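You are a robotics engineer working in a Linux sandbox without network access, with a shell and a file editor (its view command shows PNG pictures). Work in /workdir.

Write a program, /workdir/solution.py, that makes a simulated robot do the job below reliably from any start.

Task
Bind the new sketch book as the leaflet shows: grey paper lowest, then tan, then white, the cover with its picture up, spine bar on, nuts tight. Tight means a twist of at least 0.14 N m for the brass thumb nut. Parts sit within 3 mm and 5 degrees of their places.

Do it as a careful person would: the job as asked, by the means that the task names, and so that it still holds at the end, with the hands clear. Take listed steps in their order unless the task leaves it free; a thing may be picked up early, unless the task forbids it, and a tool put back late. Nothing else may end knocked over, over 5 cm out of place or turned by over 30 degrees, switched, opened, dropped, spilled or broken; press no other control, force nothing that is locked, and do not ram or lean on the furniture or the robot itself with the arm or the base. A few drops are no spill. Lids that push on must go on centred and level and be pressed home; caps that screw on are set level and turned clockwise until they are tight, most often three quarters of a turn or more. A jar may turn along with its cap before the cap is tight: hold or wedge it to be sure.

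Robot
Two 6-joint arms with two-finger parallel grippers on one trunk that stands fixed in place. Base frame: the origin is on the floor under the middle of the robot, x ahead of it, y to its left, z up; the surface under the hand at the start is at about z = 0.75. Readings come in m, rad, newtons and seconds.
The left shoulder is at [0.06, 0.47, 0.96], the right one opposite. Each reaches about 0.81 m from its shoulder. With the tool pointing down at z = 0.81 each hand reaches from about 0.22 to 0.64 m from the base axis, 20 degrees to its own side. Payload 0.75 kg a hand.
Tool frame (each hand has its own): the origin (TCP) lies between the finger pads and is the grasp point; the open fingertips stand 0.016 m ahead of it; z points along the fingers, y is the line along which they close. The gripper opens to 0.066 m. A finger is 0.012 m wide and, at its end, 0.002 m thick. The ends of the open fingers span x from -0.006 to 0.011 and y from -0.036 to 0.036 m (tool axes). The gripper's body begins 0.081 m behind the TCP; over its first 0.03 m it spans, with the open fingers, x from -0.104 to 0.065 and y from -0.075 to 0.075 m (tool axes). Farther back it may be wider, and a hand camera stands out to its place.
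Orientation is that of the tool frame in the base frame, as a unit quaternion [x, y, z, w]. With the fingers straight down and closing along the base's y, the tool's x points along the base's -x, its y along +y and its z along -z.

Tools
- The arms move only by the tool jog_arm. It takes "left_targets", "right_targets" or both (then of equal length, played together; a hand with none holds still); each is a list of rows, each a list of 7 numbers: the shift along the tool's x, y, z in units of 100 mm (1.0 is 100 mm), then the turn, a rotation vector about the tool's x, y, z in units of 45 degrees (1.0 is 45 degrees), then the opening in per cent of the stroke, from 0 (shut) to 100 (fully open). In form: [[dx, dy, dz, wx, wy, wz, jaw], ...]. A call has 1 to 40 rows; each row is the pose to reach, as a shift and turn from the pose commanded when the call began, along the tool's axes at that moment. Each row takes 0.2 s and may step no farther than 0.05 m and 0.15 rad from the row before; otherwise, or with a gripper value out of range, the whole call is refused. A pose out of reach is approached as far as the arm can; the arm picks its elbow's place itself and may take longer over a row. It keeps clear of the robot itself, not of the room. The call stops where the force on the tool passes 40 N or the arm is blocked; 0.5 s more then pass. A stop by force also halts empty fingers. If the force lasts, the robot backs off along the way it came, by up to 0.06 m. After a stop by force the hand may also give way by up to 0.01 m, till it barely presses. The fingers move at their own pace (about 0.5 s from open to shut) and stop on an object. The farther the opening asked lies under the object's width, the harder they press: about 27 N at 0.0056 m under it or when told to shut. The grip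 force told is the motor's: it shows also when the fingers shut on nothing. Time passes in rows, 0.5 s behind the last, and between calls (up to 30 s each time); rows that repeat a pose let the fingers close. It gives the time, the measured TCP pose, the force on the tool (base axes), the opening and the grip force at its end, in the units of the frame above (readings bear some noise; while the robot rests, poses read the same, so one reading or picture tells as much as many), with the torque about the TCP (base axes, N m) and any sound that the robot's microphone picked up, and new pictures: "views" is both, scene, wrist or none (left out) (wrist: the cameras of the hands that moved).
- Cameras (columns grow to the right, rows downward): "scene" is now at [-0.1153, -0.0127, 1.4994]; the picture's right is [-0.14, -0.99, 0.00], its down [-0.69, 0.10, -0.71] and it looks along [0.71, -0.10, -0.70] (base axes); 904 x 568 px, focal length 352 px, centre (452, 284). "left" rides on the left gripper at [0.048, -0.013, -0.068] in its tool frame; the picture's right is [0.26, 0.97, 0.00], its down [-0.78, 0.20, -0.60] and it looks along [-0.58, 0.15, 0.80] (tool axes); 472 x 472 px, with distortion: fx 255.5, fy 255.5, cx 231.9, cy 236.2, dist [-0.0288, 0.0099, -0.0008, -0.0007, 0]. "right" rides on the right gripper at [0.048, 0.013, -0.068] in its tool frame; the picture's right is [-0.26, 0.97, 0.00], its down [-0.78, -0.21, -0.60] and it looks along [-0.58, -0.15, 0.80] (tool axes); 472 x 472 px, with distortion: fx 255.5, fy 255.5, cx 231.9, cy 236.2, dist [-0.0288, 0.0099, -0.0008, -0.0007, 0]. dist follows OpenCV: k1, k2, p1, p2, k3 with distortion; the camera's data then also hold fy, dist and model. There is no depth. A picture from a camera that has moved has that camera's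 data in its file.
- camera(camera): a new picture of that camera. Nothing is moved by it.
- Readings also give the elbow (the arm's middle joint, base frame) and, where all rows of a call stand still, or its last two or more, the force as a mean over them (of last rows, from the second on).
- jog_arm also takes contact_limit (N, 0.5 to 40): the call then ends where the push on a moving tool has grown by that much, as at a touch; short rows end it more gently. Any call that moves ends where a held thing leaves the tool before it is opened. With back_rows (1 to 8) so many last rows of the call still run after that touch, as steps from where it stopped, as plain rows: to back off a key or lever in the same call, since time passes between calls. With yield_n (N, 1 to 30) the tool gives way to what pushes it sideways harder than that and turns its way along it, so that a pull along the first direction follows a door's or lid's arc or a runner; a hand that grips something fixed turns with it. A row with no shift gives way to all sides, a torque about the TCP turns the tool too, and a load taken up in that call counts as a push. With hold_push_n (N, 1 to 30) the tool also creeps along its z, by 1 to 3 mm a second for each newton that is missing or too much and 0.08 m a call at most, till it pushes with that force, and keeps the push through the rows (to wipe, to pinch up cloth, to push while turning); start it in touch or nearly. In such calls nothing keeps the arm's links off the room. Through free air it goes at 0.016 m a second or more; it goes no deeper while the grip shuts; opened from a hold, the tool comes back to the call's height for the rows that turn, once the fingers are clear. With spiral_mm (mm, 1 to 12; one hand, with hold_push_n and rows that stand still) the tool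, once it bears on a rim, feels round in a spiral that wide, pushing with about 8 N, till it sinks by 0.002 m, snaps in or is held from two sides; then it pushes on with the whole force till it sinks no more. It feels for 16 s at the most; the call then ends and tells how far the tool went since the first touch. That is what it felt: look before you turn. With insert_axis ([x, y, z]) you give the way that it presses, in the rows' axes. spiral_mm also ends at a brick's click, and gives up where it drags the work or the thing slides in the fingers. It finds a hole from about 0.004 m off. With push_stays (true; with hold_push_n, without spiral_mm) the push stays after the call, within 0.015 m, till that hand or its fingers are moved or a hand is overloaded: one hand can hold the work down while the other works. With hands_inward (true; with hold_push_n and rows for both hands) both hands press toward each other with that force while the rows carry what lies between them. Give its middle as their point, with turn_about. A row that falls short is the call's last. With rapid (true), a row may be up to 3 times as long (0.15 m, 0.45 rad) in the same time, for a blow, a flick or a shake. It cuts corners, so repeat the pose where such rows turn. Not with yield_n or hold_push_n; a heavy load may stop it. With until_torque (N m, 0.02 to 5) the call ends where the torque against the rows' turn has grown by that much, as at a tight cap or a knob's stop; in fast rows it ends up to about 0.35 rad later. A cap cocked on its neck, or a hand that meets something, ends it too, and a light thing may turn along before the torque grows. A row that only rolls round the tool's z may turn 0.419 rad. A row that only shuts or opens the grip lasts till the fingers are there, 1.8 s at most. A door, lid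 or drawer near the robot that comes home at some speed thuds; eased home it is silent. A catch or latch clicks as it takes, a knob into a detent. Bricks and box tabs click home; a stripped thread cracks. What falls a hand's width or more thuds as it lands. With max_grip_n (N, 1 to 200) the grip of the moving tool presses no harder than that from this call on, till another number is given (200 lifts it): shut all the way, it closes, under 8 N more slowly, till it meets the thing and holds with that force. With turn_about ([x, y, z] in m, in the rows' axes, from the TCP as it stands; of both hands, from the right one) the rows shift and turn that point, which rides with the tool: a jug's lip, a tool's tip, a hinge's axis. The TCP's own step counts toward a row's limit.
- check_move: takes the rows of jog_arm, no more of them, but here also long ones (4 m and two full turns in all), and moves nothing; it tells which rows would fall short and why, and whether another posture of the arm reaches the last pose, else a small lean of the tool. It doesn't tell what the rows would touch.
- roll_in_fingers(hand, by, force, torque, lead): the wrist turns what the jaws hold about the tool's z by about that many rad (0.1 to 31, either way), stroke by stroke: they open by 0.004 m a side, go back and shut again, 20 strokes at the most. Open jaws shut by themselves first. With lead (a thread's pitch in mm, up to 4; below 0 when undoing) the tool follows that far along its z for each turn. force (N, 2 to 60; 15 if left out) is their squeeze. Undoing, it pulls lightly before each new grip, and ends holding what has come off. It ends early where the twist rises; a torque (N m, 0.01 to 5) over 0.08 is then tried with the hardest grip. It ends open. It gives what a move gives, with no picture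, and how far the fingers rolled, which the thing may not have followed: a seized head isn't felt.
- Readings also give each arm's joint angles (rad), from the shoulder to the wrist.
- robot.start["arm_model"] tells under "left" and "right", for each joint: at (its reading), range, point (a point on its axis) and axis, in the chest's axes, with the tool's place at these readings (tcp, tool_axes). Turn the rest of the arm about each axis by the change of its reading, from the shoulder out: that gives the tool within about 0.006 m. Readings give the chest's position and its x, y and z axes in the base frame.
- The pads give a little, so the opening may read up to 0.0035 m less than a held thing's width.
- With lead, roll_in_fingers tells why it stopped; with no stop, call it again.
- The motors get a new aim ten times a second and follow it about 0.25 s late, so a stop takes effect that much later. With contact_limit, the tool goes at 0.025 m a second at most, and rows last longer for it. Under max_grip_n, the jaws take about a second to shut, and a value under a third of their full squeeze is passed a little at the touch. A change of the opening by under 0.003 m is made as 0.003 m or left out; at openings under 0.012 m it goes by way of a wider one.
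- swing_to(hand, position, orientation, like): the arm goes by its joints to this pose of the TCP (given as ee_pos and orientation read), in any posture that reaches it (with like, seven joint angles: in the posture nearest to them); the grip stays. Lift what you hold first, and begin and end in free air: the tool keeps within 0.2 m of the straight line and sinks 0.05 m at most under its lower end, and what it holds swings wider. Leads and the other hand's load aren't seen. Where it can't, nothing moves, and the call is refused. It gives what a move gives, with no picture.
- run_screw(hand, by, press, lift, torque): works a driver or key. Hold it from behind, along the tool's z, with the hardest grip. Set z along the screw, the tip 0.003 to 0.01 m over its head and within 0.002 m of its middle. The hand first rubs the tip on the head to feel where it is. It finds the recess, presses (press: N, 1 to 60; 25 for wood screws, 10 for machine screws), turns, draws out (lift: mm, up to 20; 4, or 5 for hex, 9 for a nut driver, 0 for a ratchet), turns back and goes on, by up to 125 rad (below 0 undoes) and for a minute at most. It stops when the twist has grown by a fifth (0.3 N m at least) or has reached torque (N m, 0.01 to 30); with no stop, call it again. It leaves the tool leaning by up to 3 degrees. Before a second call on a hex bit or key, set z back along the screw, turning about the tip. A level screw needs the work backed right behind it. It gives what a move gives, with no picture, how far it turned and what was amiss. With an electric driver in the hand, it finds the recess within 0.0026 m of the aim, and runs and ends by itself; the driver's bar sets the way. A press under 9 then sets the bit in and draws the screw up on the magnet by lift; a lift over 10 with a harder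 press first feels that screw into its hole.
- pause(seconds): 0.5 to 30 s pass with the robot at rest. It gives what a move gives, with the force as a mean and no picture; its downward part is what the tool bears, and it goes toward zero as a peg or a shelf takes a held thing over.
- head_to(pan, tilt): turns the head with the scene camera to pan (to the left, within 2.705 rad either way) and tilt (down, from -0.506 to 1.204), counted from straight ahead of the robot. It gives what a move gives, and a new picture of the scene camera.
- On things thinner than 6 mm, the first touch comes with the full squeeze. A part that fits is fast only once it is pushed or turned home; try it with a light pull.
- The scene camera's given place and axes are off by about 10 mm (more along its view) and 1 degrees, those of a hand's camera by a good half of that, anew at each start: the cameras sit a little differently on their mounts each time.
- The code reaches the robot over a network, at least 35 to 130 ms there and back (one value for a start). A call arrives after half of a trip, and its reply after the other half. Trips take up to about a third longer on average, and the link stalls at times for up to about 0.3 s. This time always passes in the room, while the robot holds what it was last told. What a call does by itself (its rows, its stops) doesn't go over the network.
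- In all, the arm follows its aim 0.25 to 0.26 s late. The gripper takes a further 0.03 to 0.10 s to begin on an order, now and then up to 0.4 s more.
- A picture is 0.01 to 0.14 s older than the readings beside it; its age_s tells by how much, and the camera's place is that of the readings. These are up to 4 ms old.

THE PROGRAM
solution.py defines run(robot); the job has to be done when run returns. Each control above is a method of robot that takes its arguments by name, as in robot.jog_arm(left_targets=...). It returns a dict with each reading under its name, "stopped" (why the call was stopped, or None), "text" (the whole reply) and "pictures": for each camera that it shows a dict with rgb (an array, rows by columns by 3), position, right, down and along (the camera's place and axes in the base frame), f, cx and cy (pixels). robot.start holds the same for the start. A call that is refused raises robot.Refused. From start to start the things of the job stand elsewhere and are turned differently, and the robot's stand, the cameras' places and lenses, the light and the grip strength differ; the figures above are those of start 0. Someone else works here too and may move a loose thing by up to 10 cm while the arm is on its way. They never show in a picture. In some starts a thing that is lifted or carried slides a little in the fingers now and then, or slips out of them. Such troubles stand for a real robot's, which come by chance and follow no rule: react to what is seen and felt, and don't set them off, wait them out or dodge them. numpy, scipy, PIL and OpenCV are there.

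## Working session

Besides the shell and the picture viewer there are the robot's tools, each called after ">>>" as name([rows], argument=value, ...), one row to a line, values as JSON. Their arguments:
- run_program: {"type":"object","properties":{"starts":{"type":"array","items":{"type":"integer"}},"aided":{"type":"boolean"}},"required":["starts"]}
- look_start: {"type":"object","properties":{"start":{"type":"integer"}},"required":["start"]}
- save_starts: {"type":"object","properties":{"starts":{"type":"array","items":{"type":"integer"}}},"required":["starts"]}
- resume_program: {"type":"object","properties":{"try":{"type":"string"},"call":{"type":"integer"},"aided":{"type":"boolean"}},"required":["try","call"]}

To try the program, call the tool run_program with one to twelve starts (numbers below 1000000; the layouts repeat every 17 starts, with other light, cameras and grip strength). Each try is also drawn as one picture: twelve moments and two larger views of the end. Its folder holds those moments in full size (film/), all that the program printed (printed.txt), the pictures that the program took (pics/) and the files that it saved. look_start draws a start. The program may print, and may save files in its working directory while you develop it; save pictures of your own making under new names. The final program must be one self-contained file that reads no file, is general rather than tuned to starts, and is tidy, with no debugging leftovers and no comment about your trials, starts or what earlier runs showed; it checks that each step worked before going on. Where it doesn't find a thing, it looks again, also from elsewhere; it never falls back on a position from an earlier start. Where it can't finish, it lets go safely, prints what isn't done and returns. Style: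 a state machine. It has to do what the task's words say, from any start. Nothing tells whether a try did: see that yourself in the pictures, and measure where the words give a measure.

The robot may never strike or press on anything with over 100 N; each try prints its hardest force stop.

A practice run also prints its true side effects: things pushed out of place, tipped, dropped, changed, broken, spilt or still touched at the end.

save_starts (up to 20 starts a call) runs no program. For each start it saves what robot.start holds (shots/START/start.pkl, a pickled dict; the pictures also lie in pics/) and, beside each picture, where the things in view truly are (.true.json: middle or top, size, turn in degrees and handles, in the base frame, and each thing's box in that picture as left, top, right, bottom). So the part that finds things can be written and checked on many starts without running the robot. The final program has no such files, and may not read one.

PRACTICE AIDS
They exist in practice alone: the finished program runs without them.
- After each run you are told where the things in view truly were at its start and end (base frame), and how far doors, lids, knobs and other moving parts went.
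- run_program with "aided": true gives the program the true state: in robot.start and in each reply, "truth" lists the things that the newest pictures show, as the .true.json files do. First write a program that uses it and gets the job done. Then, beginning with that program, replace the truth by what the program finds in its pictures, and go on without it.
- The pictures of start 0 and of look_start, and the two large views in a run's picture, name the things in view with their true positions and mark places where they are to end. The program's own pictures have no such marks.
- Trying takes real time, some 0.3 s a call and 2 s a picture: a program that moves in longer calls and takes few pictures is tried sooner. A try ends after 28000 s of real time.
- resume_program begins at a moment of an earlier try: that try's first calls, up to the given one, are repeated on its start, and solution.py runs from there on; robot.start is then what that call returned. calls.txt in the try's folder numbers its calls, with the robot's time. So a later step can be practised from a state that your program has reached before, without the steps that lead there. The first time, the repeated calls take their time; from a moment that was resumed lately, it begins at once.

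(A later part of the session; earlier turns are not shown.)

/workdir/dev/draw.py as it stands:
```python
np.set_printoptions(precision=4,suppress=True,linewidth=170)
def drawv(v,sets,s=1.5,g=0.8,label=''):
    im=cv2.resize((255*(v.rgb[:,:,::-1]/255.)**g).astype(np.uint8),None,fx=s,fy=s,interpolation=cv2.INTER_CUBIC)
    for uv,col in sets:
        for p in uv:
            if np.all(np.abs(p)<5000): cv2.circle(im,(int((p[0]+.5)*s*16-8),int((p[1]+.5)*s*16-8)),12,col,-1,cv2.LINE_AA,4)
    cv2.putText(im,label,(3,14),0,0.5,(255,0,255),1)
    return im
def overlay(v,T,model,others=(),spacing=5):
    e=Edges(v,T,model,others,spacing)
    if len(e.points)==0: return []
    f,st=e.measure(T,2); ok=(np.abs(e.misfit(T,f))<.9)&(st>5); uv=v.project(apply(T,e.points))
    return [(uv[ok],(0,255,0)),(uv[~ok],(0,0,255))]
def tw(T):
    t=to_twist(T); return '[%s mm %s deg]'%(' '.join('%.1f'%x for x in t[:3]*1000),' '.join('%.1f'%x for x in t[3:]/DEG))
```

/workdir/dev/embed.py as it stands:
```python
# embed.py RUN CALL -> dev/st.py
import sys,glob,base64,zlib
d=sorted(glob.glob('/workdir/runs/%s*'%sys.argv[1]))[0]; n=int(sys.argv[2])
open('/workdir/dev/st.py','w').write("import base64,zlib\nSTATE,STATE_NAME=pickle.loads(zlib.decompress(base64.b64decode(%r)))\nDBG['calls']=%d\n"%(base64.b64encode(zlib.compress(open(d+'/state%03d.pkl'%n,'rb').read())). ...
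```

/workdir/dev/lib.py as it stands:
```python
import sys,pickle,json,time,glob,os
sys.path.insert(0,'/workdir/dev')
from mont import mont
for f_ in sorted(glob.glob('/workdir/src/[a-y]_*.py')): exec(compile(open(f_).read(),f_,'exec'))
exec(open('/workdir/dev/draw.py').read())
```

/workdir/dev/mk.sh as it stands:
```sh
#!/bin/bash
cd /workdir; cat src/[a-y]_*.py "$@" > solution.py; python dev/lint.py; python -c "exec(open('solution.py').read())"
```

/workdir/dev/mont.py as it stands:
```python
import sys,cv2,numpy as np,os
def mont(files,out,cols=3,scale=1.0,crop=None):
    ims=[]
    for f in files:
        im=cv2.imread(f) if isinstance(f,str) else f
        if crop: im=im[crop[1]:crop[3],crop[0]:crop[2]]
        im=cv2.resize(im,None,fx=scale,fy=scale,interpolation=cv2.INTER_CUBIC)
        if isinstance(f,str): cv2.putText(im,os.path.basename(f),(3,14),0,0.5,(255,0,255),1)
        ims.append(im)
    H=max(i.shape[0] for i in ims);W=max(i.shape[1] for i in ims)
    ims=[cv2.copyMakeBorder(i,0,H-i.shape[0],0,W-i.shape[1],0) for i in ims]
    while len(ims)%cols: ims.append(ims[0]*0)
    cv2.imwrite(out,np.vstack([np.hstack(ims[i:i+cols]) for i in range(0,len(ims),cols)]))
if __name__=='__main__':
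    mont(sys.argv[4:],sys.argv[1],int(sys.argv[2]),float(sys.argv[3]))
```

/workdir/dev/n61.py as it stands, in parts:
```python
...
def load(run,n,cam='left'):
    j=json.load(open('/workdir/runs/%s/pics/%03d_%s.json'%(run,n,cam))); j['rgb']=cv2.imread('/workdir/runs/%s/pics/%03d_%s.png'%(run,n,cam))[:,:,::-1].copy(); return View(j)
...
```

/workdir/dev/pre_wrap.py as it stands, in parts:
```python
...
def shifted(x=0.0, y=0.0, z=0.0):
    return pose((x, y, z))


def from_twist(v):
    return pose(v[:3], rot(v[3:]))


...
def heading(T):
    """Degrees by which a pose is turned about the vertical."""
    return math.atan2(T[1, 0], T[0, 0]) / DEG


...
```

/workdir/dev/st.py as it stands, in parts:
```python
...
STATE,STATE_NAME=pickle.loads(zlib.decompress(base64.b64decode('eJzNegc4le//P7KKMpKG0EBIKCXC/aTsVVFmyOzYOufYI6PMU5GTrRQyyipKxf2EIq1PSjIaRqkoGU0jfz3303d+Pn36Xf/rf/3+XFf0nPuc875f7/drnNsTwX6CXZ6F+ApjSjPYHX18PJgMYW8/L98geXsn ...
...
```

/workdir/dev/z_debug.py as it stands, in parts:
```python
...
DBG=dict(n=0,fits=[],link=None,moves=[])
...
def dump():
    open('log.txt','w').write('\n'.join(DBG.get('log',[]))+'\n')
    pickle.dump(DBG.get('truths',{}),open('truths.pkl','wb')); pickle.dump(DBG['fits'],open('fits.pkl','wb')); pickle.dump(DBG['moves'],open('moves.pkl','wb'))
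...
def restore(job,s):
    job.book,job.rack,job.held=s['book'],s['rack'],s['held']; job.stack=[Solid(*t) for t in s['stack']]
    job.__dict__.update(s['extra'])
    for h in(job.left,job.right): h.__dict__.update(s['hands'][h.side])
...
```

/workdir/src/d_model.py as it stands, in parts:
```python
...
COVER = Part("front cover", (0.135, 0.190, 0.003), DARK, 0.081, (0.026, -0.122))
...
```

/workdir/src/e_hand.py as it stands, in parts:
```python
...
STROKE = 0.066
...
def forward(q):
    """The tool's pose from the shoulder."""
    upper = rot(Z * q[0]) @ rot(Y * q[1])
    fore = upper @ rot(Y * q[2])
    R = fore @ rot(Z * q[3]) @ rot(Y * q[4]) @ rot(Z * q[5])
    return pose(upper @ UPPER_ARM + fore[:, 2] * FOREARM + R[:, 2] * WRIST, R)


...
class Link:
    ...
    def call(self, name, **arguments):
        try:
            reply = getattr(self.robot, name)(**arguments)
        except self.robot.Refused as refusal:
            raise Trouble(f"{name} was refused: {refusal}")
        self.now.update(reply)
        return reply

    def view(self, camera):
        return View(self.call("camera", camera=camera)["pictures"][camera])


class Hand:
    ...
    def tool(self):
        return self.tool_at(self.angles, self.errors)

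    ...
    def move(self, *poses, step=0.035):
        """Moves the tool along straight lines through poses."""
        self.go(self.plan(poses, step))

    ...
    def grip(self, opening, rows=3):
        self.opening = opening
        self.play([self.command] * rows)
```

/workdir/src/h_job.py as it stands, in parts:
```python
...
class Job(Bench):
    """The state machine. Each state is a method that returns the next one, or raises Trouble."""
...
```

>>> run_program(starts=[105,106,107,108,109,110,111,112,113,114,115,116])

```text
start 105: the program ran to its end; ended at 803 s after 562 calls; force stops 0; side effects: none; picture: runs/066_start105/film.png
truly, at the start (base frame, m): back cover with posts middle [0.475, 0.055, 0.804], turned -90.0 degrees; grey paper block middle [0.465, -0.195, 0.86], turned 164.0 degrees; tan paper block middle [0.465, -0.285, 0.86], turned 144.0 degrees; white paper block middle [0.465, -0.15, 0.86], turned 151.0 degrees; front cover with daisies middle [0.465, -0.238, 0.863], turned 90.0 degrees; spine bar middle [0.465, 0.23, 0.776], turned -90.0 degrees; brass thumb nut middle [0.35, 0.334, 0.769], turned -21.0 degrees; brass thumb nut middle [0.342, 0.218, 0.769], turned -161.0 degrees; brass thumb nut middle [0.311, 0.311, 0.769], turned -99.0 degrees; daisy card set middle [0.59, -0.657, 0.759], turned -93.0 degrees; red paint tin middle [0.69, -0.657, 0.76], turned -87.0 degrees; binding drawing board middle [0.565, 0.02, 0.773], turned -90.0 degrees; leaflet middle [0.722, 0.02, 0.895], turned -90.0 degrees
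truly, at the end (base frame, m): back cover with posts middle [0.474, 0.057, 0.804], turned -90.0 degrees; grey paper block middle [0.473, 0.059, 0.792], turned -90.0 degrees; tan paper block middle [0.473, 0.059, 0.797], turned -90.0 degrees; white paper block middle [0.473, 0.059, 0.802], turned -90.0 degrees; front cover with daisies middle [0.473, 0.057, 0.806], turned -91.0 degrees; spine bar middle [0.474, 0.139, 0.811], turned -90.0 degrees; brass thumb nut middle [0.474, 0.138, 0.821], turned -43.0 degrees; brass thumb nut middle [0.427, 0.138, 0.821], turned -168.0 degrees; brass thumb nut middle [0.521, 0.138, 0.821], turned -110.0 degrees; daisy card set middle [0.59, -0.657, 0.759], turned -93.0 degrees; red paint tin middle [0.69, -0.657, 0.76], turned -87.0 degrees; binding drawing board middle [0.565, 0.021, 0.773], turned -90.0 degrees
The sketch book is bound.

start 106: the program ran to its end; ended at 908 s after 654 calls; force stops 0; side effects: none; picture: runs/066_start106/film.png
truly, at the start (base frame, m): back cover with posts middle [0.475, 0.005, 0.804], turned -90.0 degrees; grey paper block middle [0.465, -0.245, 0.86], turned -122.0 degrees; tan paper block middle [0.465, -0.335, 0.86], turned -113.0 degrees; white paper block middle [0.465, -0.2, 0.86], turned -116.0 degrees; front cover with daisies middle [0.465, -0.288, 0.863], turned 90.0 degrees; spine bar middle [0.465, 0.18, 0.776], turned -90.0 degrees; brass thumb nut middle [0.296, 0.127, 0.759], turned -132.0 degrees; brass thumb nut middle [0.552, 0.381, 0.756], turned -78.0 degrees; brass thumb nut middle [0.459, 0.352, 0.756], turned 2.0 degrees; binding drawing board middle [0.565, -0.03, 0.773], turned -90.0 degrees; leaflet middle [0.722, -0.03, 0.895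], turned -90.0 degrees
truly, at the end (base frame, m): back cover with posts middle [0.475, 0.007, 0.804], turned -90.0 degrees; grey paper block middle [0.476, 0.009, 0.792], turned -90.0 degrees; tan paper block middle [0.476, 0.009, 0.797], turned -90.0 degrees; white paper block middle [0.476, 0.009, 0.802], turned -90.0 degrees; front cover with daisies middle [0.474, 0.007, 0.806], turned -90.0 degrees; spine bar middle [0.474, 0.088, 0.811], turned -90.0 degrees; brass thumb nut middle [0.475, 0.088, 0.821], turned 142.0 degrees; brass thumb nut middle [0.428, 0.088, 0.821], turned -123.0 degrees; brass thumb nut middle [0.522, 0.088, 0.821], turned 150.0 degrees; daisy card set middle [0.59, -0.707, 0.759], turned -93.0 degrees; red paint tin middle [0.69, -0.707, 0.76], turned -87.0 degrees; binding drawing board middle [0.565, -0.029, 0.773], turned -90.0 degrees
The sketch book is bound.

start 107: the program ran to its end; ended at 798 s after 556 calls; force stops 0; side effects: none; picture: runs/066_start107/film.png
truly, at the start (base frame, m): back cover with posts middle [0.475, 0.055, 0.804], turned -90.0 degrees; grey paper block middle [0.465, -0.195, 0.86], turned 166.0 degrees; tan paper block middle [0.465, -0.285, 0.86], turned 138.0 degrees; white paper block middle [0.465, -0.15, 0.86], turned 147.0 degrees; front cover with daisies middle [0.465, -0.238, 0.863], turned 90.0 degrees; spine bar middle [0.465, 0.23, 0.776], turned -90.0 degrees; brass thumb nut middle [0.463, 0.436, 0.756], turned -9.0 degrees; brass thumb nut middle [0.321, 0.406, 0.756], turned -98.0 degrees; brass thumb nut middle [0.635, 0.312, 0.769], turned 170.0 degrees; binding drawing board middle [0.565, 0.02, 0.773], turned -90.0 degrees; leaflet middle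 [0.722, 0.02, 0.895], turned -90.0 degrees
truly, at the end (base frame, m): back cover with posts middle [0.474, 0.057, 0.804], turned -90.0 degrees; grey paper block middle [0.475, 0.059, 0.792], turned -90.0 degrees; tan paper block middle [0.473, 0.06, 0.797], turned -91.0 degrees; white paper block middle [0.476, 0.06, 0.802], turned -90.0 degrees; front cover with daisies middle [0.475, 0.057, 0.806], turned -90.0 degrees; spine bar middle [0.474, 0.139, 0.811], turned -90.0 degrees; brass thumb nut middle [0.475, 0.138, 0.821], turned -57.0 degrees; brass thumb nut middle [0.522, 0.138, 0.821], turned -124.0 degrees; brass thumb nut middle [0.428, 0.139, 0.821], turned 136.0 degrees; daisy card set middle [0.59, -0.657, 0.759], turned -93.0 degrees; red paint tin middle [0.69, -0.657, 0.76], turned -87.0 degrees; binding drawing board middle [0.565, 0.022, 0.773], turned -90.0 degrees
The sketch book is bound.

start 108: the program ran to its end; ended at 827 s after 594 calls; force stops 0; side effects: none; picture: runs/066_start108/film.png
truly, at the start (base frame, m): back cover with posts middle [0.425, -0.095, 0.804], turned -90.0 degrees; grey paper block middle [0.415, -0.345, 0.86], turned 167.0 degrees; tan paper block middle [0.415, -0.435, 0.86], turned 143.0 degrees; white paper block middle [0.415, -0.3, 0.86], turned 152.0 degrees; front cover with daisies middle [0.415, -0.388, 0.863], turned 90.0 degrees; spine bar middle [0.415, 0.08, 0.776], turned -90.0 degrees; brass thumb nut middle [0.299, 0.025, 0.769], turned -146.0 degrees; brass thumb nut middle [0.373, 0.123, 0.769], turned 121.0 degrees; brass thumb nut middle [0.422, 0.293, 0.756], turned 125.0 degrees; binding drawing board middle [0.515, -0.13, 0.773], turned -90.0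 degrees; leaflet middle [0.672, -0.13, 0.895], turned -90.0 degrees
truly, at the end (base frame, m): back cover with posts middle [0.425, -0.093, 0.804], turned -90.0 degrees; grey paper block middle [0.425, -0.091, 0.792], turned -91.0 degrees; tan paper block middle [0.425, -0.091, 0.797], turned -90.0 degrees; white paper block middle [0.425, -0.091, 0.802], turned -90.0 degrees; front cover with daisies middle [0.425, -0.093, 0.806], turned -91.0 degrees; spine bar middle [0.425, -0.012, 0.811], turned -90.0 degrees; brass thumb nut middle [0.426, -0.012, 0.821], turned 169.0 degrees; brass thumb nut middle [0.473, -0.013, 0.821], turned 50.0 degrees; brass thumb nut middle [0.379, -0.012, 0.821], turned 51.0 degrees; binding drawing board middle [0.515, -0.129, 0.773], turned -90.0 degrees; daisy card set middle [0.54, -0.807, 0.759], turned -93.0 degrees
wipe_plate: the grey paper had to be wiped into its place
The sketch book is bound.

start 109: the program ran to its end; ended at 889 s after 644 calls; force stops 0; side effects: none; picture: runs/066_start109/film.png
truly, at the start (base frame, m): back cover with posts middle [0.475, 0.055, 0.804], turned -90.0 degrees; grey paper block middle [0.465, -0.195, 0.86], turned 164.0 degrees; tan paper block middle [0.465, -0.285, 0.86], turned 144.0 degrees; white paper block middle [0.465, -0.15, 0.86], turned 151.0 degrees; front cover with daisies middle [0.465, -0.238, 0.863], turned 90.0 degrees; spine bar middle [0.465, 0.23, 0.776], turned -90.0 degrees; brass thumb nut middle [0.334, 0.353, 0.769], turned -82.0 degrees; brass thumb nut middle [0.355, 0.175, 0.769], turned -92.0 degrees; brass thumb nut middle [0.34, 0.287, 0.769], turned 83.0 degrees; binding drawing board middle [0.565, 0.02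, 0.773], turned -90.0 degrees; leaflet middle [0.722, 0.02, 0.895], turned -90.0 degrees
truly, at the end (base frame, m): back cover with posts middle [0.476, 0.057, 0.804], turned -90.0 degrees; grey paper block middle [0.475, 0.058, 0.792], turned -90.0 degrees; tan paper block middle [0.476, 0.059, 0.797], turned -91.0 degrees; white paper block middle [0.477, 0.06, 0.802], turned -90.0 degrees; front cover with daisies middle [0.476, 0.056, 0.806], turned -90.0 degrees; spine bar middle [0.477, 0.138, 0.811], turned -90.0 degrees; brass thumb nut middle [0.523, 0.138, 0.821], turned -101.0 degrees; brass thumb nut middle [0.429, 0.138, 0.821], turned -94.0 degrees; brass thumb nut middle [0.476, 0.138, 0.821], turned 70.0 degrees; daisy card set middle [0.59, -0.657, 0.759], turned -93.0 degrees; red paint tin middle [0.69, -0.657, 0.76], turned -87.0 degrees; binding drawing board middle [0.565, 0.021, 0.773], turned -90.0 degrees
The sketch book is bound.

start 110: the program ran to its end; ended at 791 s after 542 calls; force stops 0; side effects: none; picture: runs/066_start110/film.png
truly, at the start (base frame, m): back cover with posts middle [0.475, 0.005, 0.804], turned -90.0 degrees; grey paper block middle [0.465, -0.245, 0.86], turned 162.0 degrees; tan paper block middle [0.465, -0.335, 0.86], turned 140.0 degrees; white paper block middle [0.465, -0.2, 0.86], turned 148.0 degrees; front cover with daisies middle [0.465, -0.288, 0.863], turned 90.0 degrees; spine bar middle [0.465, 0.18, 0.776], turned -90.0 degrees; brass thumb nut middle [0.416, 0.314, 0.769], turned 146.0 degrees; brass thumb nut middle [0.334, 0.082, 0.769], turned 30.0 degrees; brass thumb nut middle [0.581, 0.276, 0.769], turned 149.0 degrees; binding drawing board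 middle [0.565, -0.03, 0.773], turned -90.0 degrees; leaflet middle [0.722, -0.03, 0.895], turned -90.0 degrees
truly, at the end (base frame, m): back cover with posts middle [0.474, 0.007, 0.804], turned -90.0 degrees; grey paper block middle [0.473, 0.009, 0.792], turned -91.0 degrees; tan paper block middle [0.473, 0.009, 0.797], turned -91.0 degrees; white paper block middle [0.475, 0.01, 0.802], turned -90.0 degrees; front cover with daisies middle [0.473, 0.007, 0.806], turned -91.0 degrees; spine bar middle [0.473, 0.089, 0.811], turned -90.0 degrees; brass thumb nut middle [0.427, 0.088, 0.821], turned 62.0 degrees; brass thumb nut middle [0.521, 0.088, 0.821], turned -13.0 degrees; brass thumb nut middle [0.474, 0.088, 0.821], turned 64.0 degrees; daisy card set middle [0.59, -0.707, 0.759], turned -93.0 degrees; red paint tin middle [0.69, -0.707, 0.76], turned -87.0 degrees; binding drawing board middle [0.565, -0.028, 0.773], turned -90.0 degrees
wipe_plate: the grey paper had to be wiped into its place
The sketch book is bound.

start 111: the program ran to its end; ended at 816 s after 581 calls; force stops 0; side effects: none; picture: runs/066_start111/film.png
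truly, at the start (base frame, m): back cover with posts middle [0.425, -0.045, 0.804], turned -90.0 degrees; grey paper block middle [0.415, -0.295, 0.86], turned 163.0 degrees; tan paper block middle [0.415, -0.385, 0.86], turned 139.0 degrees; white paper block middle [0.415, -0.25, 0.86], turned 147.0 degrees; front cover with daisies middle [0.415, -0.338, 0.863], turned 90.0 degrees; spine bar middle [0.415, 0.13, 0.776], turned -90.0 degrees; brass thumb nut middle [0.519, 0.258, 0.769], turned 148.0 degrees; brass thumb nut middle [0.529, 0.031, 0.769], turned -48.0 degrees; brass thumb nut middle [0.335, 0.058, 0.769], turned 4.0 degrees; binding drawing board middle [0.515, -0.08, 0.773], turned -90.0 degrees; leaflet middle [0.672, -0.08, 0.895], turned -90.0 degrees
truly, at the end (base frame, m): back cover with posts middle [0.425, -0.044, 0.804], turned -90.0 degrees; grey paper block middle [0.425, -0.042, 0.792], turned -90.0 degrees; tan paper block middle [0.424, -0.041, 0.797], turned -90.0 degrees; white paper block middle [0.426, -0.042, 0.802], turned -89.0 degrees; front cover with daisies middle [0.425, -0.043, 0.806], turned -90.0 degrees; spine bar middle [0.425, 0.038, 0.811], turned -90.0 degrees; brass thumb nut middle [0.425, 0.037, 0.821], turned 114.0 degrees; brass thumb nut middle [0.378, 0.037, 0.821], turned 76.0 degrees; brass thumb nut middle [0.472, 0.037, 0.821], turned 20.0 degrees; daisy card set middle [0.54, -0.757, 0.759], turned -93.0 degrees; binding drawing board middle [0.514, -0.079, 0.773], turned -90.0 degrees; red paint tin middle [0.64, -0.757, 0.76], turned -87.0 degrees
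The sketch book is bound.

start 112: the program ran to its end; ended at 811 s after 585 calls; force stops 0; side effects: none; picture: runs/066_start112/film.png
truly, at the start (base frame, m): back cover with posts middle [0.425, 0.005, 0.804], turned -90.0 degrees; grey paper block middle [0.415, -0.245, 0.86], turned 161.0 degrees; tan paper block middle [0.415, -0.335, 0.86], turned 138.0 degrees; white paper block middle [0.415, -0.2, 0.86], turned 146.0 degrees; front cover with daisies middle [0.415, -0.288, 0.863], turned 90.0 degrees; spine bar middle [0.415, 0.18, 0.776], turned -90.0 degrees; brass thumb nut middle [0.331, 0.315, 0.769], turned -77.0 degrees; brass thumb nut middle [0.49, 0.364, 0.756], turned -13.0 degrees; brass thumb nut middle [0.557, 0.277, 0.769], turned 32.0 degrees; binding drawing board middle [0.515, -0.03, 0.773], turned -90.0 degrees; leaflet middle [0.672, -0.03, 0.895], turned -90.0 degrees
truly, at the end (base frame, m): back cover with posts middle [0.423, 0.008, 0.804], turned -90.0 degrees; grey paper block middle [0.423, 0.01, 0.792], turned -90.0 degrees; tan paper block middle [0.423, 0.011, 0.797], turned -90.0 degrees; white paper block middle [0.425, 0.01, 0.802], turned -89.0 degrees; front cover with daisies middle [0.422, 0.008, 0.806], turned -90.0 degrees; spine bar middle [0.423, 0.09, 0.811], turned -90.0 degrees; brass thumb nut middle [0.47, 0.089, 0.821], turned -67.0 degrees; brass thumb nut middle [0.423, 0.089, 0.821], turned -50.0 degrees; brass thumb nut middle [0.376, 0.089, 0.821], turned -3.0 degrees; daisy card set middle [0.54, -0.707, 0.759], turned -93.0 degrees; red paint tin middle [0.64, -0.707, 0.76], turned -87.0 degrees; binding drawing board middle [0.514, -0.028, 0.773], turned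 -90.0 degrees
The sketch book is bound.

start 113: the program ran to its end; ended at 881 s after 683 calls; force stops 0; side effects: none; picture: runs/066_start113/film.png
truly, at the start (base frame, m): back cover with posts middle [0.425, 0.055, 0.804], turned -90.0 degrees; grey paper block middle [0.415, -0.195, 0.86], turned 159.0 degrees; tan paper block middle [0.415, -0.285, 0.86], turned 137.0 degrees; white paper block middle [0.415, -0.15, 0.86], turned 145.0 degrees; front cover with daisies middle [0.415, -0.238, 0.863], turned 90.0 degrees; spine bar middle [0.415, 0.23, 0.776], turned -90.0 degrees; brass thumb nut middle [0.353, 0.359, 0.769], turned 59.0 degrees; brass thumb nut middle [0.497, 0.192, 0.769], turned -27.0 degrees; brass thumb nut middle [0.456, 0.358, 0.769], turned -6.0 degrees; binding drawing board middle [0.515, 0.02, 0.773], turned -90.0 degrees; leaflet middle [0.672, 0.02, 0.895], turned -90.0 degrees
truly, at the end (base frame, m): back cover with posts middle [0.441, 0.026, 0.804], turned -87.0 degrees; grey paper block middle [0.441, 0.027, 0.792], turned -87.0 degrees; tan paper block middle [0.441, 0.027, 0.797], turned -86.0 degrees; white paper block middle [0.44, 0.027, 0.802], turned -87.0 degrees; front cover with daisies middle [0.441, 0.025, 0.806], turned -86.0 degrees; spine bar middle [0.435, 0.107, 0.811], turned -86.0 degrees; brass thumb nut middle [0.389, 0.104, 0.821], turned 61.0 degrees; brass thumb nut middle [0.483, 0.109, 0.821], turned -1.0 degrees; brass thumb nut middle [0.436, 0.106, 0.821], turned -2.0 degrees; daisy card set middle [0.54, -0.657, 0.759], turned -93.0 degrees; red paint tin middle [0.64, -0.657, 0.76], turned -87.0 degrees; binding drawing board middle [0.533, -0.003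, 0.773], turned -86.0 degrees
find_board: the board with the jig isn't found
retake_plate: the grey paper isn't between the fingers
wipe_plate: the grey paper had to be wiped into its place
retake_plate: the front cover isn't between the fingers
wipe_plate: the front cover had to be wiped into its place
The sketch book is bound.

start 114: the program ran to its end; ended at 373 s after 342 calls; force stops 0; side effects: none; picture: runs/066_start114/film.png
truly, at the start (base frame, m): back cover with posts middle [0.475, 0.055, 0.804], turned -90.0 degrees; grey paper block middle [0.465, -0.195, 0.86], turned 162.0 degrees; tan paper block middle [0.465, -0.285, 0.86], turned 140.0 degrees; white paper block middle [0.465, -0.15, 0.86], turned 148.0 degrees; front cover with daisies middle [0.465, -0.238, 0.863], turned 90.0 degrees; spine bar middle [0.465, 0.23, 0.776], turned -90.0 degrees; brass thumb nut middle [0.528, 0.352, 0.769], turned -152.0 degrees; brass thumb nut middle [0.308, 0.177, 0.769], turned -160.0 degrees; brass thumb nut middle [0.512, 0.278, 0.769], turned 89.0 degrees; daisy card set middle [0.59, -0.657, 0.759], turned -93.0 degrees; binding drawing board middle [0.565, 0.02, 0.773], turned -90.0 degrees
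truly, at the end (base frame, m): back cover with posts middle [0.475, 0.055, 0.804], turned -90.0 degrees; grey paper block middle [0.474, 0.057, 0.792], turned -90.0 degrees; tan paper block middle [0.474, 0.058, 0.797], turned -90.0 degrees; white paper block middle [0.475, 0.057, 0.802], turned -89.0 degrees; front cover with daisies middle [0.475, 0.05, 0.815], turned -89.0 degrees; spine bar middle [0.465, 0.23, 0.776], turned -90.0 degrees; brass thumb nut middle [0.528, 0.352, 0.769], turned -152.0 degrees; brass thumb nut middle [0.308, 0.177, 0.769], turned -160.0 degrees; brass thumb nut middle [0.512, 0.278, 0.769], turned 89.0 degrees; binding drawing board middle [0.565, 0.02, 0.773], turned -90.0 degrees; leaflet middle [0.722, 0.02, 0.895], turned -90.0 degrees
wipe_plate: the front cover had to be wiped into its place
wipe_plate: the front cover had to be wiped into its place
check_part: the front cover doesn't lie in its place
check_part: the front cover doesn't lie in its place
check_part: the front cover doesn't lie in its place
check_part: the front cover doesn't lie in its place
check_part: the front cover doesn't lie in its place
check_part: the front cover doesn't lie in its place
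check_part: the front cover doesn't lie in its place
check_part: the front cover doesn't lie in its place
check_part: the front cover doesn't lie in its place
check_part: the front cover doesn't lie in its place
check_part: the front cover doesn't lie in its place
check_part: the front cover doesn't lie in its place
check_part: the front cover doesn't lie in its place
check_part: the front cover doesn't lie in its place
check_part: the front cover doesn't lie in its place
check_part: the front cover doesn't lie in its place
check_part: the front cover doesn't lie in its place
check_part: the front cover doesn't lie in its place
check_part: the front cover doesn't lie in its place
check_part: the front cover doesn't lie in its place
check_part: the front cover doesn't lie in its place
check_part: the front cover doesn't lie in its place
check_part: the front cover doesn't lie in its place
check_part: the front cover doesn't lie in its place
Not done: the front cover isn't on, the spine bar isn't on, 3 of the nuts aren't tight.

start 115: the program ran to its end; ended at 791 s after 561 calls; force stops 0; side effects: none; picture: runs/066_start115/film.png
truly, at the start (base frame, m): back cover with posts middle [0.475, 0.055, 0.804], turned -90.0 degrees; grey paper block middle [0.465, -0.195, 0.86], turned 163.0 degrees; tan paper block middle [0.465, -0.285, 0.86], turned 138.0 degrees; white paper block middle [0.465, -0.15, 0.86], turned 146.0 degrees; front cover with daisies middle [0.465, -0.238, 0.863], turned 90.0 degrees; spine bar middle [0.465, 0.23, 0.776], turned -90.0 degrees; brass thumb nut middle [0.496, 0.275, 0.769], turned 105.0 degrees; brass thumb nut middle [0.591, 0.108, 0.769], turned -78.0 degrees; brass thumb nut middle [0.555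, 0.19, 0.769], turned 120.0 degrees; binding drawing board middle [0.565, 0.02, 0.773], turned -90.0 degrees; leaflet middle [0.722, 0.02, 0.895], turned -90.0 degrees
truly, at the end (base frame, m): grey paper block middle [0.474, 0.058, 0.792], turned -90.0 degrees; tan paper block middle [0.474, 0.059, 0.797], turned -91.0 degrees; white paper block middle [0.476, 0.059, 0.802], turned -90.0 degrees; front cover with daisies middle [0.474, 0.057, 0.806], turned -90.0 degrees; spine bar middle [0.475, 0.139, 0.811], turned -90.0 degrees; brass thumb nut middle [0.428, 0.138, 0.821], turned 27.0 degrees; brass thumb nut middle [0.475, 0.138, 0.821], turned -146.0 degrees; brass thumb nut middle [0.522, 0.138, 0.821], turned 35.0 degrees; daisy card set middle [0.59, -0.657, 0.759], turned -93.0 degrees; red paint tin middle [0.69, -0.657, 0.76], turned -87.0 degrees; binding drawing board middle [0.565, 0.021, 0.773], turned -90.0 degrees
wipe_plate: the grey paper had to be wiped into its place
The sketch book is bound.

start 116: the program ran to its end; ended at 817 s after 568 calls; force stops 0; side effects: none; picture: runs/066_start116/film.png
truly, at the start (base frame, m): back cover with posts middle [0.475, 0.055, 0.804], turned -90.0 degrees; grey paper block middle [0.465, -0.195, 0.86], turned 163.0 degrees; tan paper block middle [0.465, -0.285, 0.86], turned 136.0 degrees; white paper block middle [0.465, -0.15, 0.86], turned 146.0 degrees; front cover with daisies middle [0.465, -0.238, 0.863], turned 90.0 degrees; spine bar middle [0.465, 0.23, 0.776], turned -90.0 degrees; brass thumb nut middle [0.291, 0.304, 0.76], turned 79.0 degrees; brass thumb nut middle [0.576, 0.158, 0.769], turned 20.0 degrees; brass thumb nut middle [0.632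, 0.303, 0.769], turned -171.0 degrees; binding drawing board middle [0.565, 0.02, 0.773], turned -90.0 degrees; leaflet middle [0.722, 0.02, 0.895], turned -90.0 degrees
truly, at the end (base frame, m): back cover with posts middle [0.473, 0.058, 0.804], turned -90.0 degrees; grey paper block middle [0.472, 0.06, 0.792], turned -90.0 degrees; tan paper block middle [0.473, 0.06, 0.797], turned -90.0 degrees; white paper block middle [0.472, 0.06, 0.802], turned -90.0 degrees; front cover with daisies middle [0.473, 0.058, 0.806], turned -90.0 degrees; spine bar middle [0.472, 0.139, 0.811], turned -90.0 degrees; brass thumb nut middle [0.52, 0.139, 0.821], turned 22.0 degrees; brass thumb nut middle [0.426, 0.14, 0.821], turned 149.0 degrees; brass thumb nut middle [0.473, 0.139, 0.821], turned 153.0 degrees; daisy card set middle [0.59, -0.657, 0.759], turned -93.0 degrees; red paint tin middle [0.69, -0.657, 0.76], turned -87.0 degrees; binding drawing board middle [0.564, 0.023, 0.773], turned -90.0 degrees
The sketch book is bound.
```

```bash
cd /workdir && grep -v "^    fit" runs/066_start114/log.txt | awk '/width 0.002/{p=1} p' | head -44 | cut -c1-170
```

```text
(no output)
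```

```bash
cd /workdir && head -12 runs/066_start113/log.txt | cut -c1-140; grep -v "^    fit" runs/066_start113/log.txt | grep -B4 -A8 "== retake" | grep -v colour | cut -c1-150
```

```text
[0 0s] == find_board
    fit 0 v1 s 8 solids share 0.44 n 206 cost 11.5 moved [-34.0 72.5 -31.4 | 0.3 0.1 -0.0]
[6 9s] TROUBLE the board with the jig isn't found
[6 9s] == recover
[6 9s] == find_board
    fit 1 v2 s 8 solids share 0.62 n 181 cost 7.9 moved [-36.3 71.3 -23.8 | 0.4 0.7 0.0]
    fit 2 v3 l 2 solids share 1.00 n 118 cost 1.8 moved [7.3 -2.6 -4.3 | 0.1 0.3 -0.2]
    fit 3 v4 r 2 solids share 1.00 n 93 cost 3.0 moved [0.5 -3.3 7.4 | -0.0 0.1 0.7]
[14 14s] == survey
    fit 4 v5 r 11 solids share 0.74 n 194 cost 2.3 moved [-16.3 -16.4 -16.8 | -0.6 1.2 -0.8]
    fit 5 v6 r 11 solids share 0.88 n 203 cost 1.2 moved [-0.3 0.3 0.3 | 0.1 -0.3 -0.1]
    fit 6 v7 r 11 solids share 0.94 n 192 cost 0.8 moved [0.2 -1.2 -0.8 | -0.1 0.2 0.1]
[64 79s] == check_part
[65 79s] posts [-0.7 0.2 0.0 | 0.0 0.0 -0.1] 0.78
[65 79s] seated [-0.4 -0.3 10.2 | 0.2 8.4 -1.1] 0.99
[65 79s] == retake_plate
[66 82s]    SHORT ["right hand out of reach, approached as far as the arm can: row 11 (row 11: the arm would meet the robot's body; short by 0.004 m a
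[67 83s]    SHORT ["right hand out of reach, approached as far as the arm can: row 1 (row 1: the arm would meet the robot's body; short by 0.004 m and
[70 85s]    SHORT ["right hand out of reach, approached as far as the arm can: row 2 (row 2: the arm would meet the robot's body; short by 0.004 m and
[72 87s]    SHORT ["right hand out of reach, approached as far as the arm can: row 1 (row 1: the arm would meet the robot's body; short by 0.021 m and
[74 90s] width 0.0 16.2 [-8.1 9.7 -20.4 | 0.1 -0.4 -0.5]
[74 90s] TROUBLE the grey paper isn't between the fingers
[74 90s] == recover
[76 93s] == take_up
--
[197 219s] == check_part
[198 219s] posts [0.1 0.0 0.0 | -0.0 0.0 0.4] 0.48
[198 219s] seated [0.3 -1.3 11.0 | 0.5 9.3 2.0] 0.86
[198 219s] == retake_plate
[207 230s] width 0.0 18.5 [-5.7 -3.4 2.9 | 0.3 -0.4 -0.1]
[207 230s] TROUBLE the front cover isn't between the fingers
[207 230s] == recover
[209 233s] == take_up
[209 233s] == check_part
[210 233s] posts [0.1 0.0 0.0 | -0.0 0.0 0.4] 0.14
[210 233s] seated [1.9 -1.3 18.5 | 6.1 -0.2 1.1] 0.91
```

```bash
cd /workdir && grep -v "^    fit" runs/066_start114/log.txt | tac | awk '{print} /== lift_plate/{exit}' | tac | grep -v colour | head -36 | cut -c1-150; echo; grep -v "^    fit" runs/066_start113/log.txt | awk -F'[[ ]' '($2>=52 && $2<=64) || ($2>=76 && $2<=95) || ($2>=188 && $2<=197) || ($2>=210 && $2<=235)' | grep -v "colour\|recover\|take_up" | cut -c1-140
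```

```text
[102 132s] == lift_plate
[103 134s] == carry_plate
[104 138s] == bring_plate
[105 138s] book [-0.7 0.4 0.0 | 0.0 -0.0 -0.2] 0.87
[106 138s] in hand [2.4 0.9 -6.4 | -1.3 -0.3 -0.1] 0.69 [ -43.6 -123.2    6.2]
[107 142s] == thread_part
[108 142s] tilt -10 0
[109 142s] holes [[-0.1, -35.7, 24.7], [-0.1, -35.4, 24.0], [-0.1, -35.2, 23.3]] aim 5.0 aside [0. 0. 0.] [-2.3, -4.8, 4.3]
[111 143s] holes [[1.6, -1.1, 3.2], [1.6, -1.3, 3.4], [1.6, -1.6, 3.6]] aim 4.0 aside [0. 0. 0.] [-2.7, -6.3, 4.3]
[113 144s] holes [[0.9, 0.4, 3.9], [0.9, 0.4, 3.9], [0.9, 0.3, 4.0]] aim 3.0 aside [0. 0. 0.] [-2.8, -6.2, 3.3]
[115 146s] holes [[-0.0, 0.2, -0.1], [-0.0, 0.3, -0.2], [-0.0, 0.3, -0.3]] aim -1.0 aside [0. 0. 0.] [-1.2, -3.7, 2.6]
[117 147s] holes [[0.5, 0.3, -3.9], [0.5, 0.2, -4.0], [0.5, 0.2, -4.2]] aim -5.1 aside [0. 0. 0.] [-3.7, -7.7, 4.8]
[119 148s] holes [[0.2, -0.1, -8.6], [0.2, -0.1, -8.8], [0.2, -0.2, -8.9]] aim -8.0 aside [0. 0. 0.] [-2.3, -7.8, 3.8]
[119 148s] == release_plate
[122 155s] == check_part
[123 155s] posts [-0.7 0.4 0.0 | 0.0 -0.0 -0.2] 0.16
[123 155s] seated [0.6 -1.9 18.3 | 6.1 0.0 1.9] 0.92
[123 155s] == wipe_plate
[126 159s]    not placed
[131 165s] TROUBLE the front cover had to be wiped into its place
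[131 165s] == recover
[131 165s] == take_up
[131 165s] == check_part
[134 169s] posts [-0.7 0.4 0.0 | 0.0 -0.0 -0.2] 0.11
[134 169s] seated [0.5 -3.1 18.1 | 6.0 0.0 1.2] 0.92
[134 169s] == wipe_plate
[137 174s]    not placed
[143 180s] TROUBLE the front cover had to be wiped into its place
[143 180s] == recover
[143 180s] == take_up
[143 180s] == check_part
[146 184s] posts [-0.7 0.4 0.0 | 0.0 -0.0 -0.2] 0.2
[146 184s] seated [0.6 3.2 -2.3 | -2.3 0.4 0.0] 0.46
[149 187s] posts [-0.7 0.4 0.0 | 0.0 -0.0 -0.2] 0.39
[149 187s] seated [-0.8 -0.0 0.9 | 0.1 0.2 0.5] 0.51
[152 190s] posts [-0.7 0.4 0.0 | 0.0 -0.0 -0.2] 0.11

[53 68s] holes [[1.4, -0.5, 4.7], [1.3, -0.8, 3.0], [1.3, -1.0, 1.3]] aim 3.0 aside [0. 0. 0.] [-2.4, -6.2, 2.9]
[55 69s] holes [[0.5, 0.3, 4.8], [0.4, 0.2, 3.1], [0.4, 0.1, 1.5]] aim 3.0 aside [0. 0. 0.] [-0.1, 1.4, 1.5]
[57 70s] holes [[-0.5, -0.7, 1.5], [-0.6, -0.6, -0.3], [-0.6, -0.6, -2.0]] aim -0.2 aside [0. 0. 0.] [0.1, 1.4, 1.4]
[59 71s] holes [[-0.5, 0.3, -2.5], [-0.5, 0.3, -4.2], [-0.6, 0.4, -6.0]] aim -3.5 aside [0. 0. 0.] [-2.2, -6.2, 3.2]
[61 72s] holes [[0.0, 0.2, -6.6], [-0.0, 0.1, -8.5], [-0.1, -0.0, -10.4]] aim -7.5 aside [0. 0. 0.] [-1.9, -5.6, 3.4]
[61 72s] == release_plate
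[64 79s] == check_part
[76 93s] == check_part
[77 93s] posts [-0.4 -0.4 0.0 | 0.0 0.0 -0.1] 0.81
[77 93s] seated [-1.0 -0.2 2.8 | 0.0 2.0 -1.1] 0.86
[77 93s] == wipe_plate
[84 102s] TROUBLE the grey paper had to be wiped into its place
[86 104s]    SHORT ["right hand out of reach, approached as far as the arm can: row 1 (row 1: the arm would meet the robot's body; short by 
[86 104s] == check_part
[89 107s] posts [0.9 -1.5 0.0 | 0.0 0.0 0.1] 0.81
[89 107s] seated [0.0 -1.2 0.5 | 0.0 0.0 -0.1] 0.98
[89 107s] == take_plate
[93 113s] in rack [0.8 4.7 1.6 | -0.0 -1.5 -0.3] 0.95
[188 208s] holes [[-0.3, 0.4, 4.1], [-0.3, 0.4, 3.2], [-0.3, 0.4, 2.3]] aim 3.0 aside [0. 0. 0.] [1.7, 1.4, 2.3]
[190 209s] holes [[-1.1, -0.0, -0.9], [-1.1, 0.2, -1.5], [-1.1, 0.4, -2.1]] aim -0.9 aside [0. 0. 0.] [-1.5, -4.7, 4.6]
[192 210s] holes [[0.2, 0.4, -3.5], [0.2, 0.4, -4.0], [0.2, 0.4, -4.6]] aim -5.9 aside [0. 0. 0.] [-2.8, -7.6, 4.7]
[194 212s] holes [[0.6, 0.2, -6.7], [0.6, 0.2, -7.2], [0.6, 0.3, -7.8]] aim -8.0 aside [0. 0. 0.] [-2.7, -6.1, 4.5]
[194 212s] == release_plate
[197 219s] == check_part
[210 233s] posts [0.1 0.0 0.0 | -0.0 0.0 0.4] 0.14
[210 233s] seated [1.9 -1.3 18.5 | 6.1 -0.2 1.1] 0.91
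[210 233s] == wipe_plate
[213 238s]    not placed
[219 244s] TROUBLE the front cover had to be wiped into its place
[221 247s] == check_part
[223 249s] posts [0.9 0.3 0.0 | -0.0 0.0 0.4] 0.66
[223 249s] seated [-0.1 -0.6 0.5 | 0.1 -0.1 -1.3] 0.94
[223 249s] picture 187.49149 49.143906
[223 249s] == find_bar
[226 257s] == take_bar
[229 261s] bar [-9.6 175.2 10.0 | -0.2 -0.3 -0.3] [-10.0 175.6 10.6 | -0.2 0.1 -0.2] 0.84
[231 262s] bar [-10.0 175.6 10.6 | -0.2 0.1 -0.2] [-9.9 175.6 10.5 | -0.3 0.2 -0.1] 0.8
[234 266s] width 0.0231
[234 266s] == carry_bar
```

View /workdir/runs/066_start114/film.png

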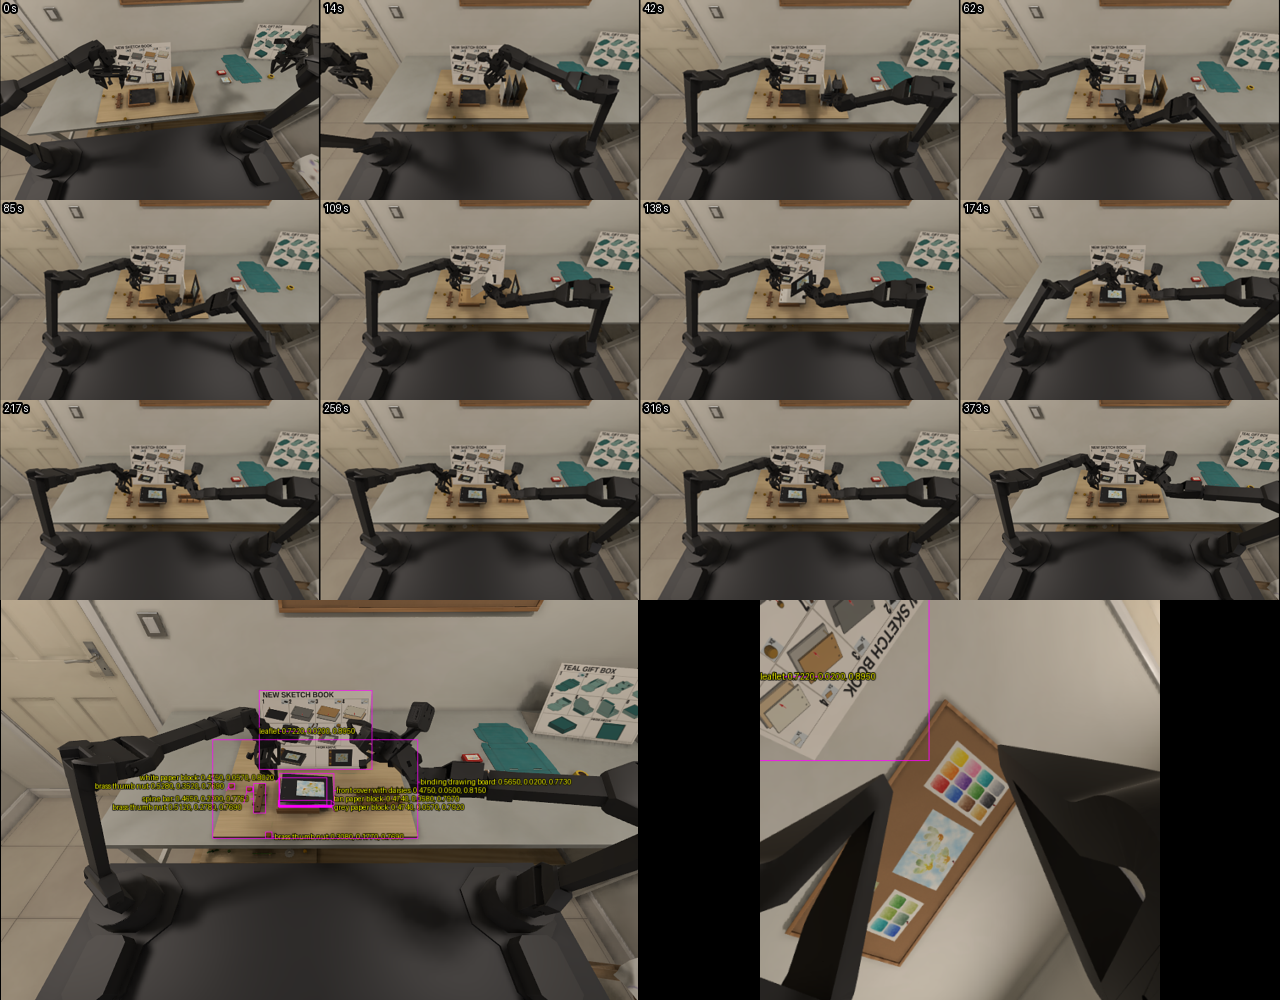

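```bash
cd /workdir && cat > dev/x13.py <<'E'
def run(robot):
    job=Job(robot); DBG['link']=job.link; restore(job,STATE)
    hand=job.right; self=job
    def tell(what):
        r=job.link.call('camera',camera='left'); job.link.view('left') if False else None
        t=[x for x in r['truth'] if x['name'][:4]=='fron']
        print(what,'tool',(hand.tool[:3,3]*1000).round(1),'w %.1f'%(hand.width*1000),[(x['centre'],x['yaw'],x['tilt']) for x in t],job.link.now['right_wrist_force'])
    tell('start')
    over = (hand.tool @ shifted(z=0.016))[:2, 3] + np.array(COVER.size[:2]) / 2
    hand.grip(np.clip(2 * (hand.tool[2, 3] - self.stack_z - 0.5 * over[0]), 0.018, STROKE), rows=4)
    tell('open')
    T=hand.tool
    for k in range(1,8):
        hand.move(shifted(y=(-over[1] - 0.025)*k/7)@T,step=0.008); tell('out %d'%k)
    dump()
E
python dev/embed.py 066_start114 119; dev/mk.sh dev/z_debug.py dev/st.py dev/x13.py
```

```text
(no output)
```

>>> resume_program(try="066_start114", call=119, aided=true)

```text
start 114: the program ran to its end; ended at 157 s after 17 calls; force stops 0; side effects: none; picture: runs/067_start114/film.png
truly, at the start (base frame, m): back cover with posts middle [0.475, 0.055, 0.804], turned -90.0 degrees; grey paper block middle [0.465, -0.195, 0.86], turned 162.0 degrees; tan paper block middle [0.465, -0.285, 0.86], turned 140.0 degrees; white paper block middle [0.465, -0.15, 0.86], turned 148.0 degrees; front cover with daisies middle [0.465, -0.238, 0.863], turned 90.0 degrees; spine bar middle [0.465, 0.23, 0.776], turned -90.0 degrees; brass thumb nut middle [0.528, 0.352, 0.769], turned -152.0 degrees; brass thumb nut middle [0.308, 0.177, 0.769], turned -160.0 degrees; brass thumb nut middle [0.512, 0.278, 0.769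], turned 89.0 degrees; daisy card set middle [0.59, -0.657, 0.759], turned -93.0 degrees; binding drawing board middle [0.565, 0.02, 0.773], turned -90.0 degrees
truly, at the end (base frame, m): back cover with posts middle [0.475, 0.056, 0.804], turned -90.0 degrees; grey paper block middle [0.474, 0.057, 0.792], turned -90.0 degrees; tan paper block middle [0.474, 0.058, 0.797], turned -90.0 degrees; white paper block middle [0.475, 0.058, 0.802], turned -89.0 degrees; front cover with daisies middle [0.479, 0.055, 0.816], turned -88.0 degrees; spine bar middle [0.465, 0.23, 0.776], turned -90.0 degrees; brass thumb nut middle [0.528, 0.352, 0.769], turned -152.0 degrees; brass thumb nut middle [0.308, 0.177, 0.769], turned -160.0 degrees; brass thumb nut middle [0.512, 0.278, 0.769], turned 89.0 degrees; binding drawing board middle [0.565, 0.02, 0.773], turned -90.0 degrees; leaflet middle [0.722, 0.02, 0.895], turned -90.0 degrees
start tool [-43.9 -34.5  79.3] w 1.9 [([0.475, 0.058, 0.829], -90.0, 10)] [-2.8, -6.7, 3.7]
open tool [-43.9 -32.6  84.6] w 36.2 [([0.476, 0.057, 0.818], -90.0, 11)] [-3.1, -6.8, 8.1]
out 1 tool [-42.1 -45.3  84.8] w 37.0 [([0.478, 0.055, 0.818], -88.0, 9)] [2.5, 6.8, -7.1]
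out 2 tool [-42.9 -58.4  85.7] w 37.0 [([0.478, 0.055, 0.818], -88.0, 9)] [3.0, 7.3, -6.5]
out 3 tool [-43.6 -71.3  84.4] w 37.0 [([0.478, 0.055, 0.817], -88.0, 9)] [3.0, 7.0, -6.4]
out 4 tool [-43.1 -84.4  83.7] w 37.0 [([0.479, 0.055, 0.817], -88.0, 9)] [2.7, 6.9, -6.0]
out 5 tool [-43.1 -99.5  85.9] w 37.0 [([0.479, 0.055, 0.817], -88.0, 9)] [3.0, 5.8, -7.4]
out 6 tool [ -44.1 -111.3   86.2] w 37.0 [([0.479, 0.055, 0.816], -88.0, 9)] [3.7, 6.2, -7.3]
out 7 tool [ -44.6 -125.4   85.2] w 37.0 [([0.479, 0.055, 0.816], -88.0, 9)] [3.4, 5.4, -6.2]
```

```bash
cd /workdir && python - <<'E'
exec(open('/workdir/dev/lib.py').read())
d='runs/066_start113'
last=None
for f in sorted(glob.glob(d+'/state*.pkl'))[:60]:
    s,name=pickle.load(open(f,'rb')); h=s['hands']['left']; B=h['board']@from_twist(h['errors'][9:15]); h=s['hands']['right']; B2=h['board']@from_twist(h['errors'][9:15])
    v=np.r_[B[:2,3]*1000,heading(B),B2[:2,3]*1000,heading(B2)]
    if last is None or np.abs(v-last).max()>2: print(f[-7:-4],name,v.round(1)); last=v
M=pickle.load(open(d+'/moves.pkl','rb'))
for m in M:
    if 78<m['t']<114 and m['side']=='right':
        S=shifted(0.06,-0.47,0.96); print(round(m['t'],1),m['n'],'tcp',((S@forward(m['q']))[:3,3]*1000).round(0),'cmd',((S@forward(m['c']))[:3,3]*1000).round(0),round(m['w']*1000))
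E
grep "^    fit" runs/066_start113/log.txt | awk '$6=="solids" && $5>=11' | awk '{m=0; gsub(/\[/,"",$14); if ($14*$14+$15*$15+$16*$16>50 && $2<330) print}' | cut -c1-110
```

```text
000 find_board [0. 0. 0. 0. 0. 0.]
014 survey [448.2  66.2   0.  448.2  66.2   0. ]
026 study_rack [433.1  58.8   0.9 421.7  56.5  -0.2]
099 lift_plate [432.2  59.    0.8 417.2  45.4  -0.2]
104 thread_part [431.4  43.4   1.8 417.2  45.4  -0.2]
226 take_bar [451.2  26.5   4.9 418.1  43.5   0.2]
78.8 9 tcp [ 312.   16. 1062.] cmd [ 310.   14. 1089.] 66
82.1 11 tcp [330.  -9. 824.] cmd [330.  -4. 825.] 15
82.9 1 tcp [330.  -9. 824.] cmd [328.  -2. 823.] 15
83.6 1 tcp [330.  -9. 824.] cmd [328.  -2. 821.] 15
84.4 1 tcp [330.  -8. 823.] cmd [327.  -1. 822.] 15
85.4 4 tcp [348.  -2. 824.] cmd [369.  17. 813.] 15
86.6 3 tcp [352.  -5. 824.] cmd [374.  15. 812.] 15
87.3 3 tcp [353.  -5. 823.] cmd [374.  15. 811.] 15
88.5 3 tcp [355.  -4. 824.] cmd [376.  14. 811.] 15
89.9 3 tcp [356.  -4. 824.] cmd [376.  14. 811.] 0
91.7 3 tcp [356.  -3. 824.] cmd [376.  14. 811.] 12
93.3 4 tcp [298. -39. 844.] cmd [316. -19. 849.] 12
103.4 3 tcp [297. -41. 845.] cmd [316. -19. 849.] 24
104.2 4 tcp [285. -51. 846.] cmd [255. -57. 866.] 24
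111.2 1 tcp [ 341. -279. 1023.] cmd [ 317. -288. 1032.] 30
112.4 3 tcp [ 323. -286.  933.] cmd [ 317. -285.  931.] 30
113.3 1 tcp [ 320. -286.  930.] cmd [ 316. -286.  930.] 30
fit 4 v5 r 11 solids share 0.74 n 194 cost 2.3 moved -16.3 -16.4 -16.8 | -0.6 1.2 -0.8]
fit 7 v8 l 11 solids share 0.78 n 151 cost 2.3 moved -5.9 -17.3 -15.4 | 1.8 2.6 -2.7]
fit 71 v28 r 14 solids share 0.72 n 86 cost 18.6 moved -12.7 5.8 -4.5 | -0.1 -2.0 1.2]
fit 104 v41 r 13 solids share 0.38 n 56 cost 2.9 moved -8.9 3.1 1.6 | 0.3 2.6 0.5]
fit 133 v53 r 12 solids share 0.87 n 123 cost 19.4 moved -6.1 4.7 1.3 | 0.9 1.4 0.9]
fit 173 v68 l 12 solids share 0.85 n 224 cost 7.3 moved -28.9 1.7 1.1 | -0.1 1.8 -2.6]
```

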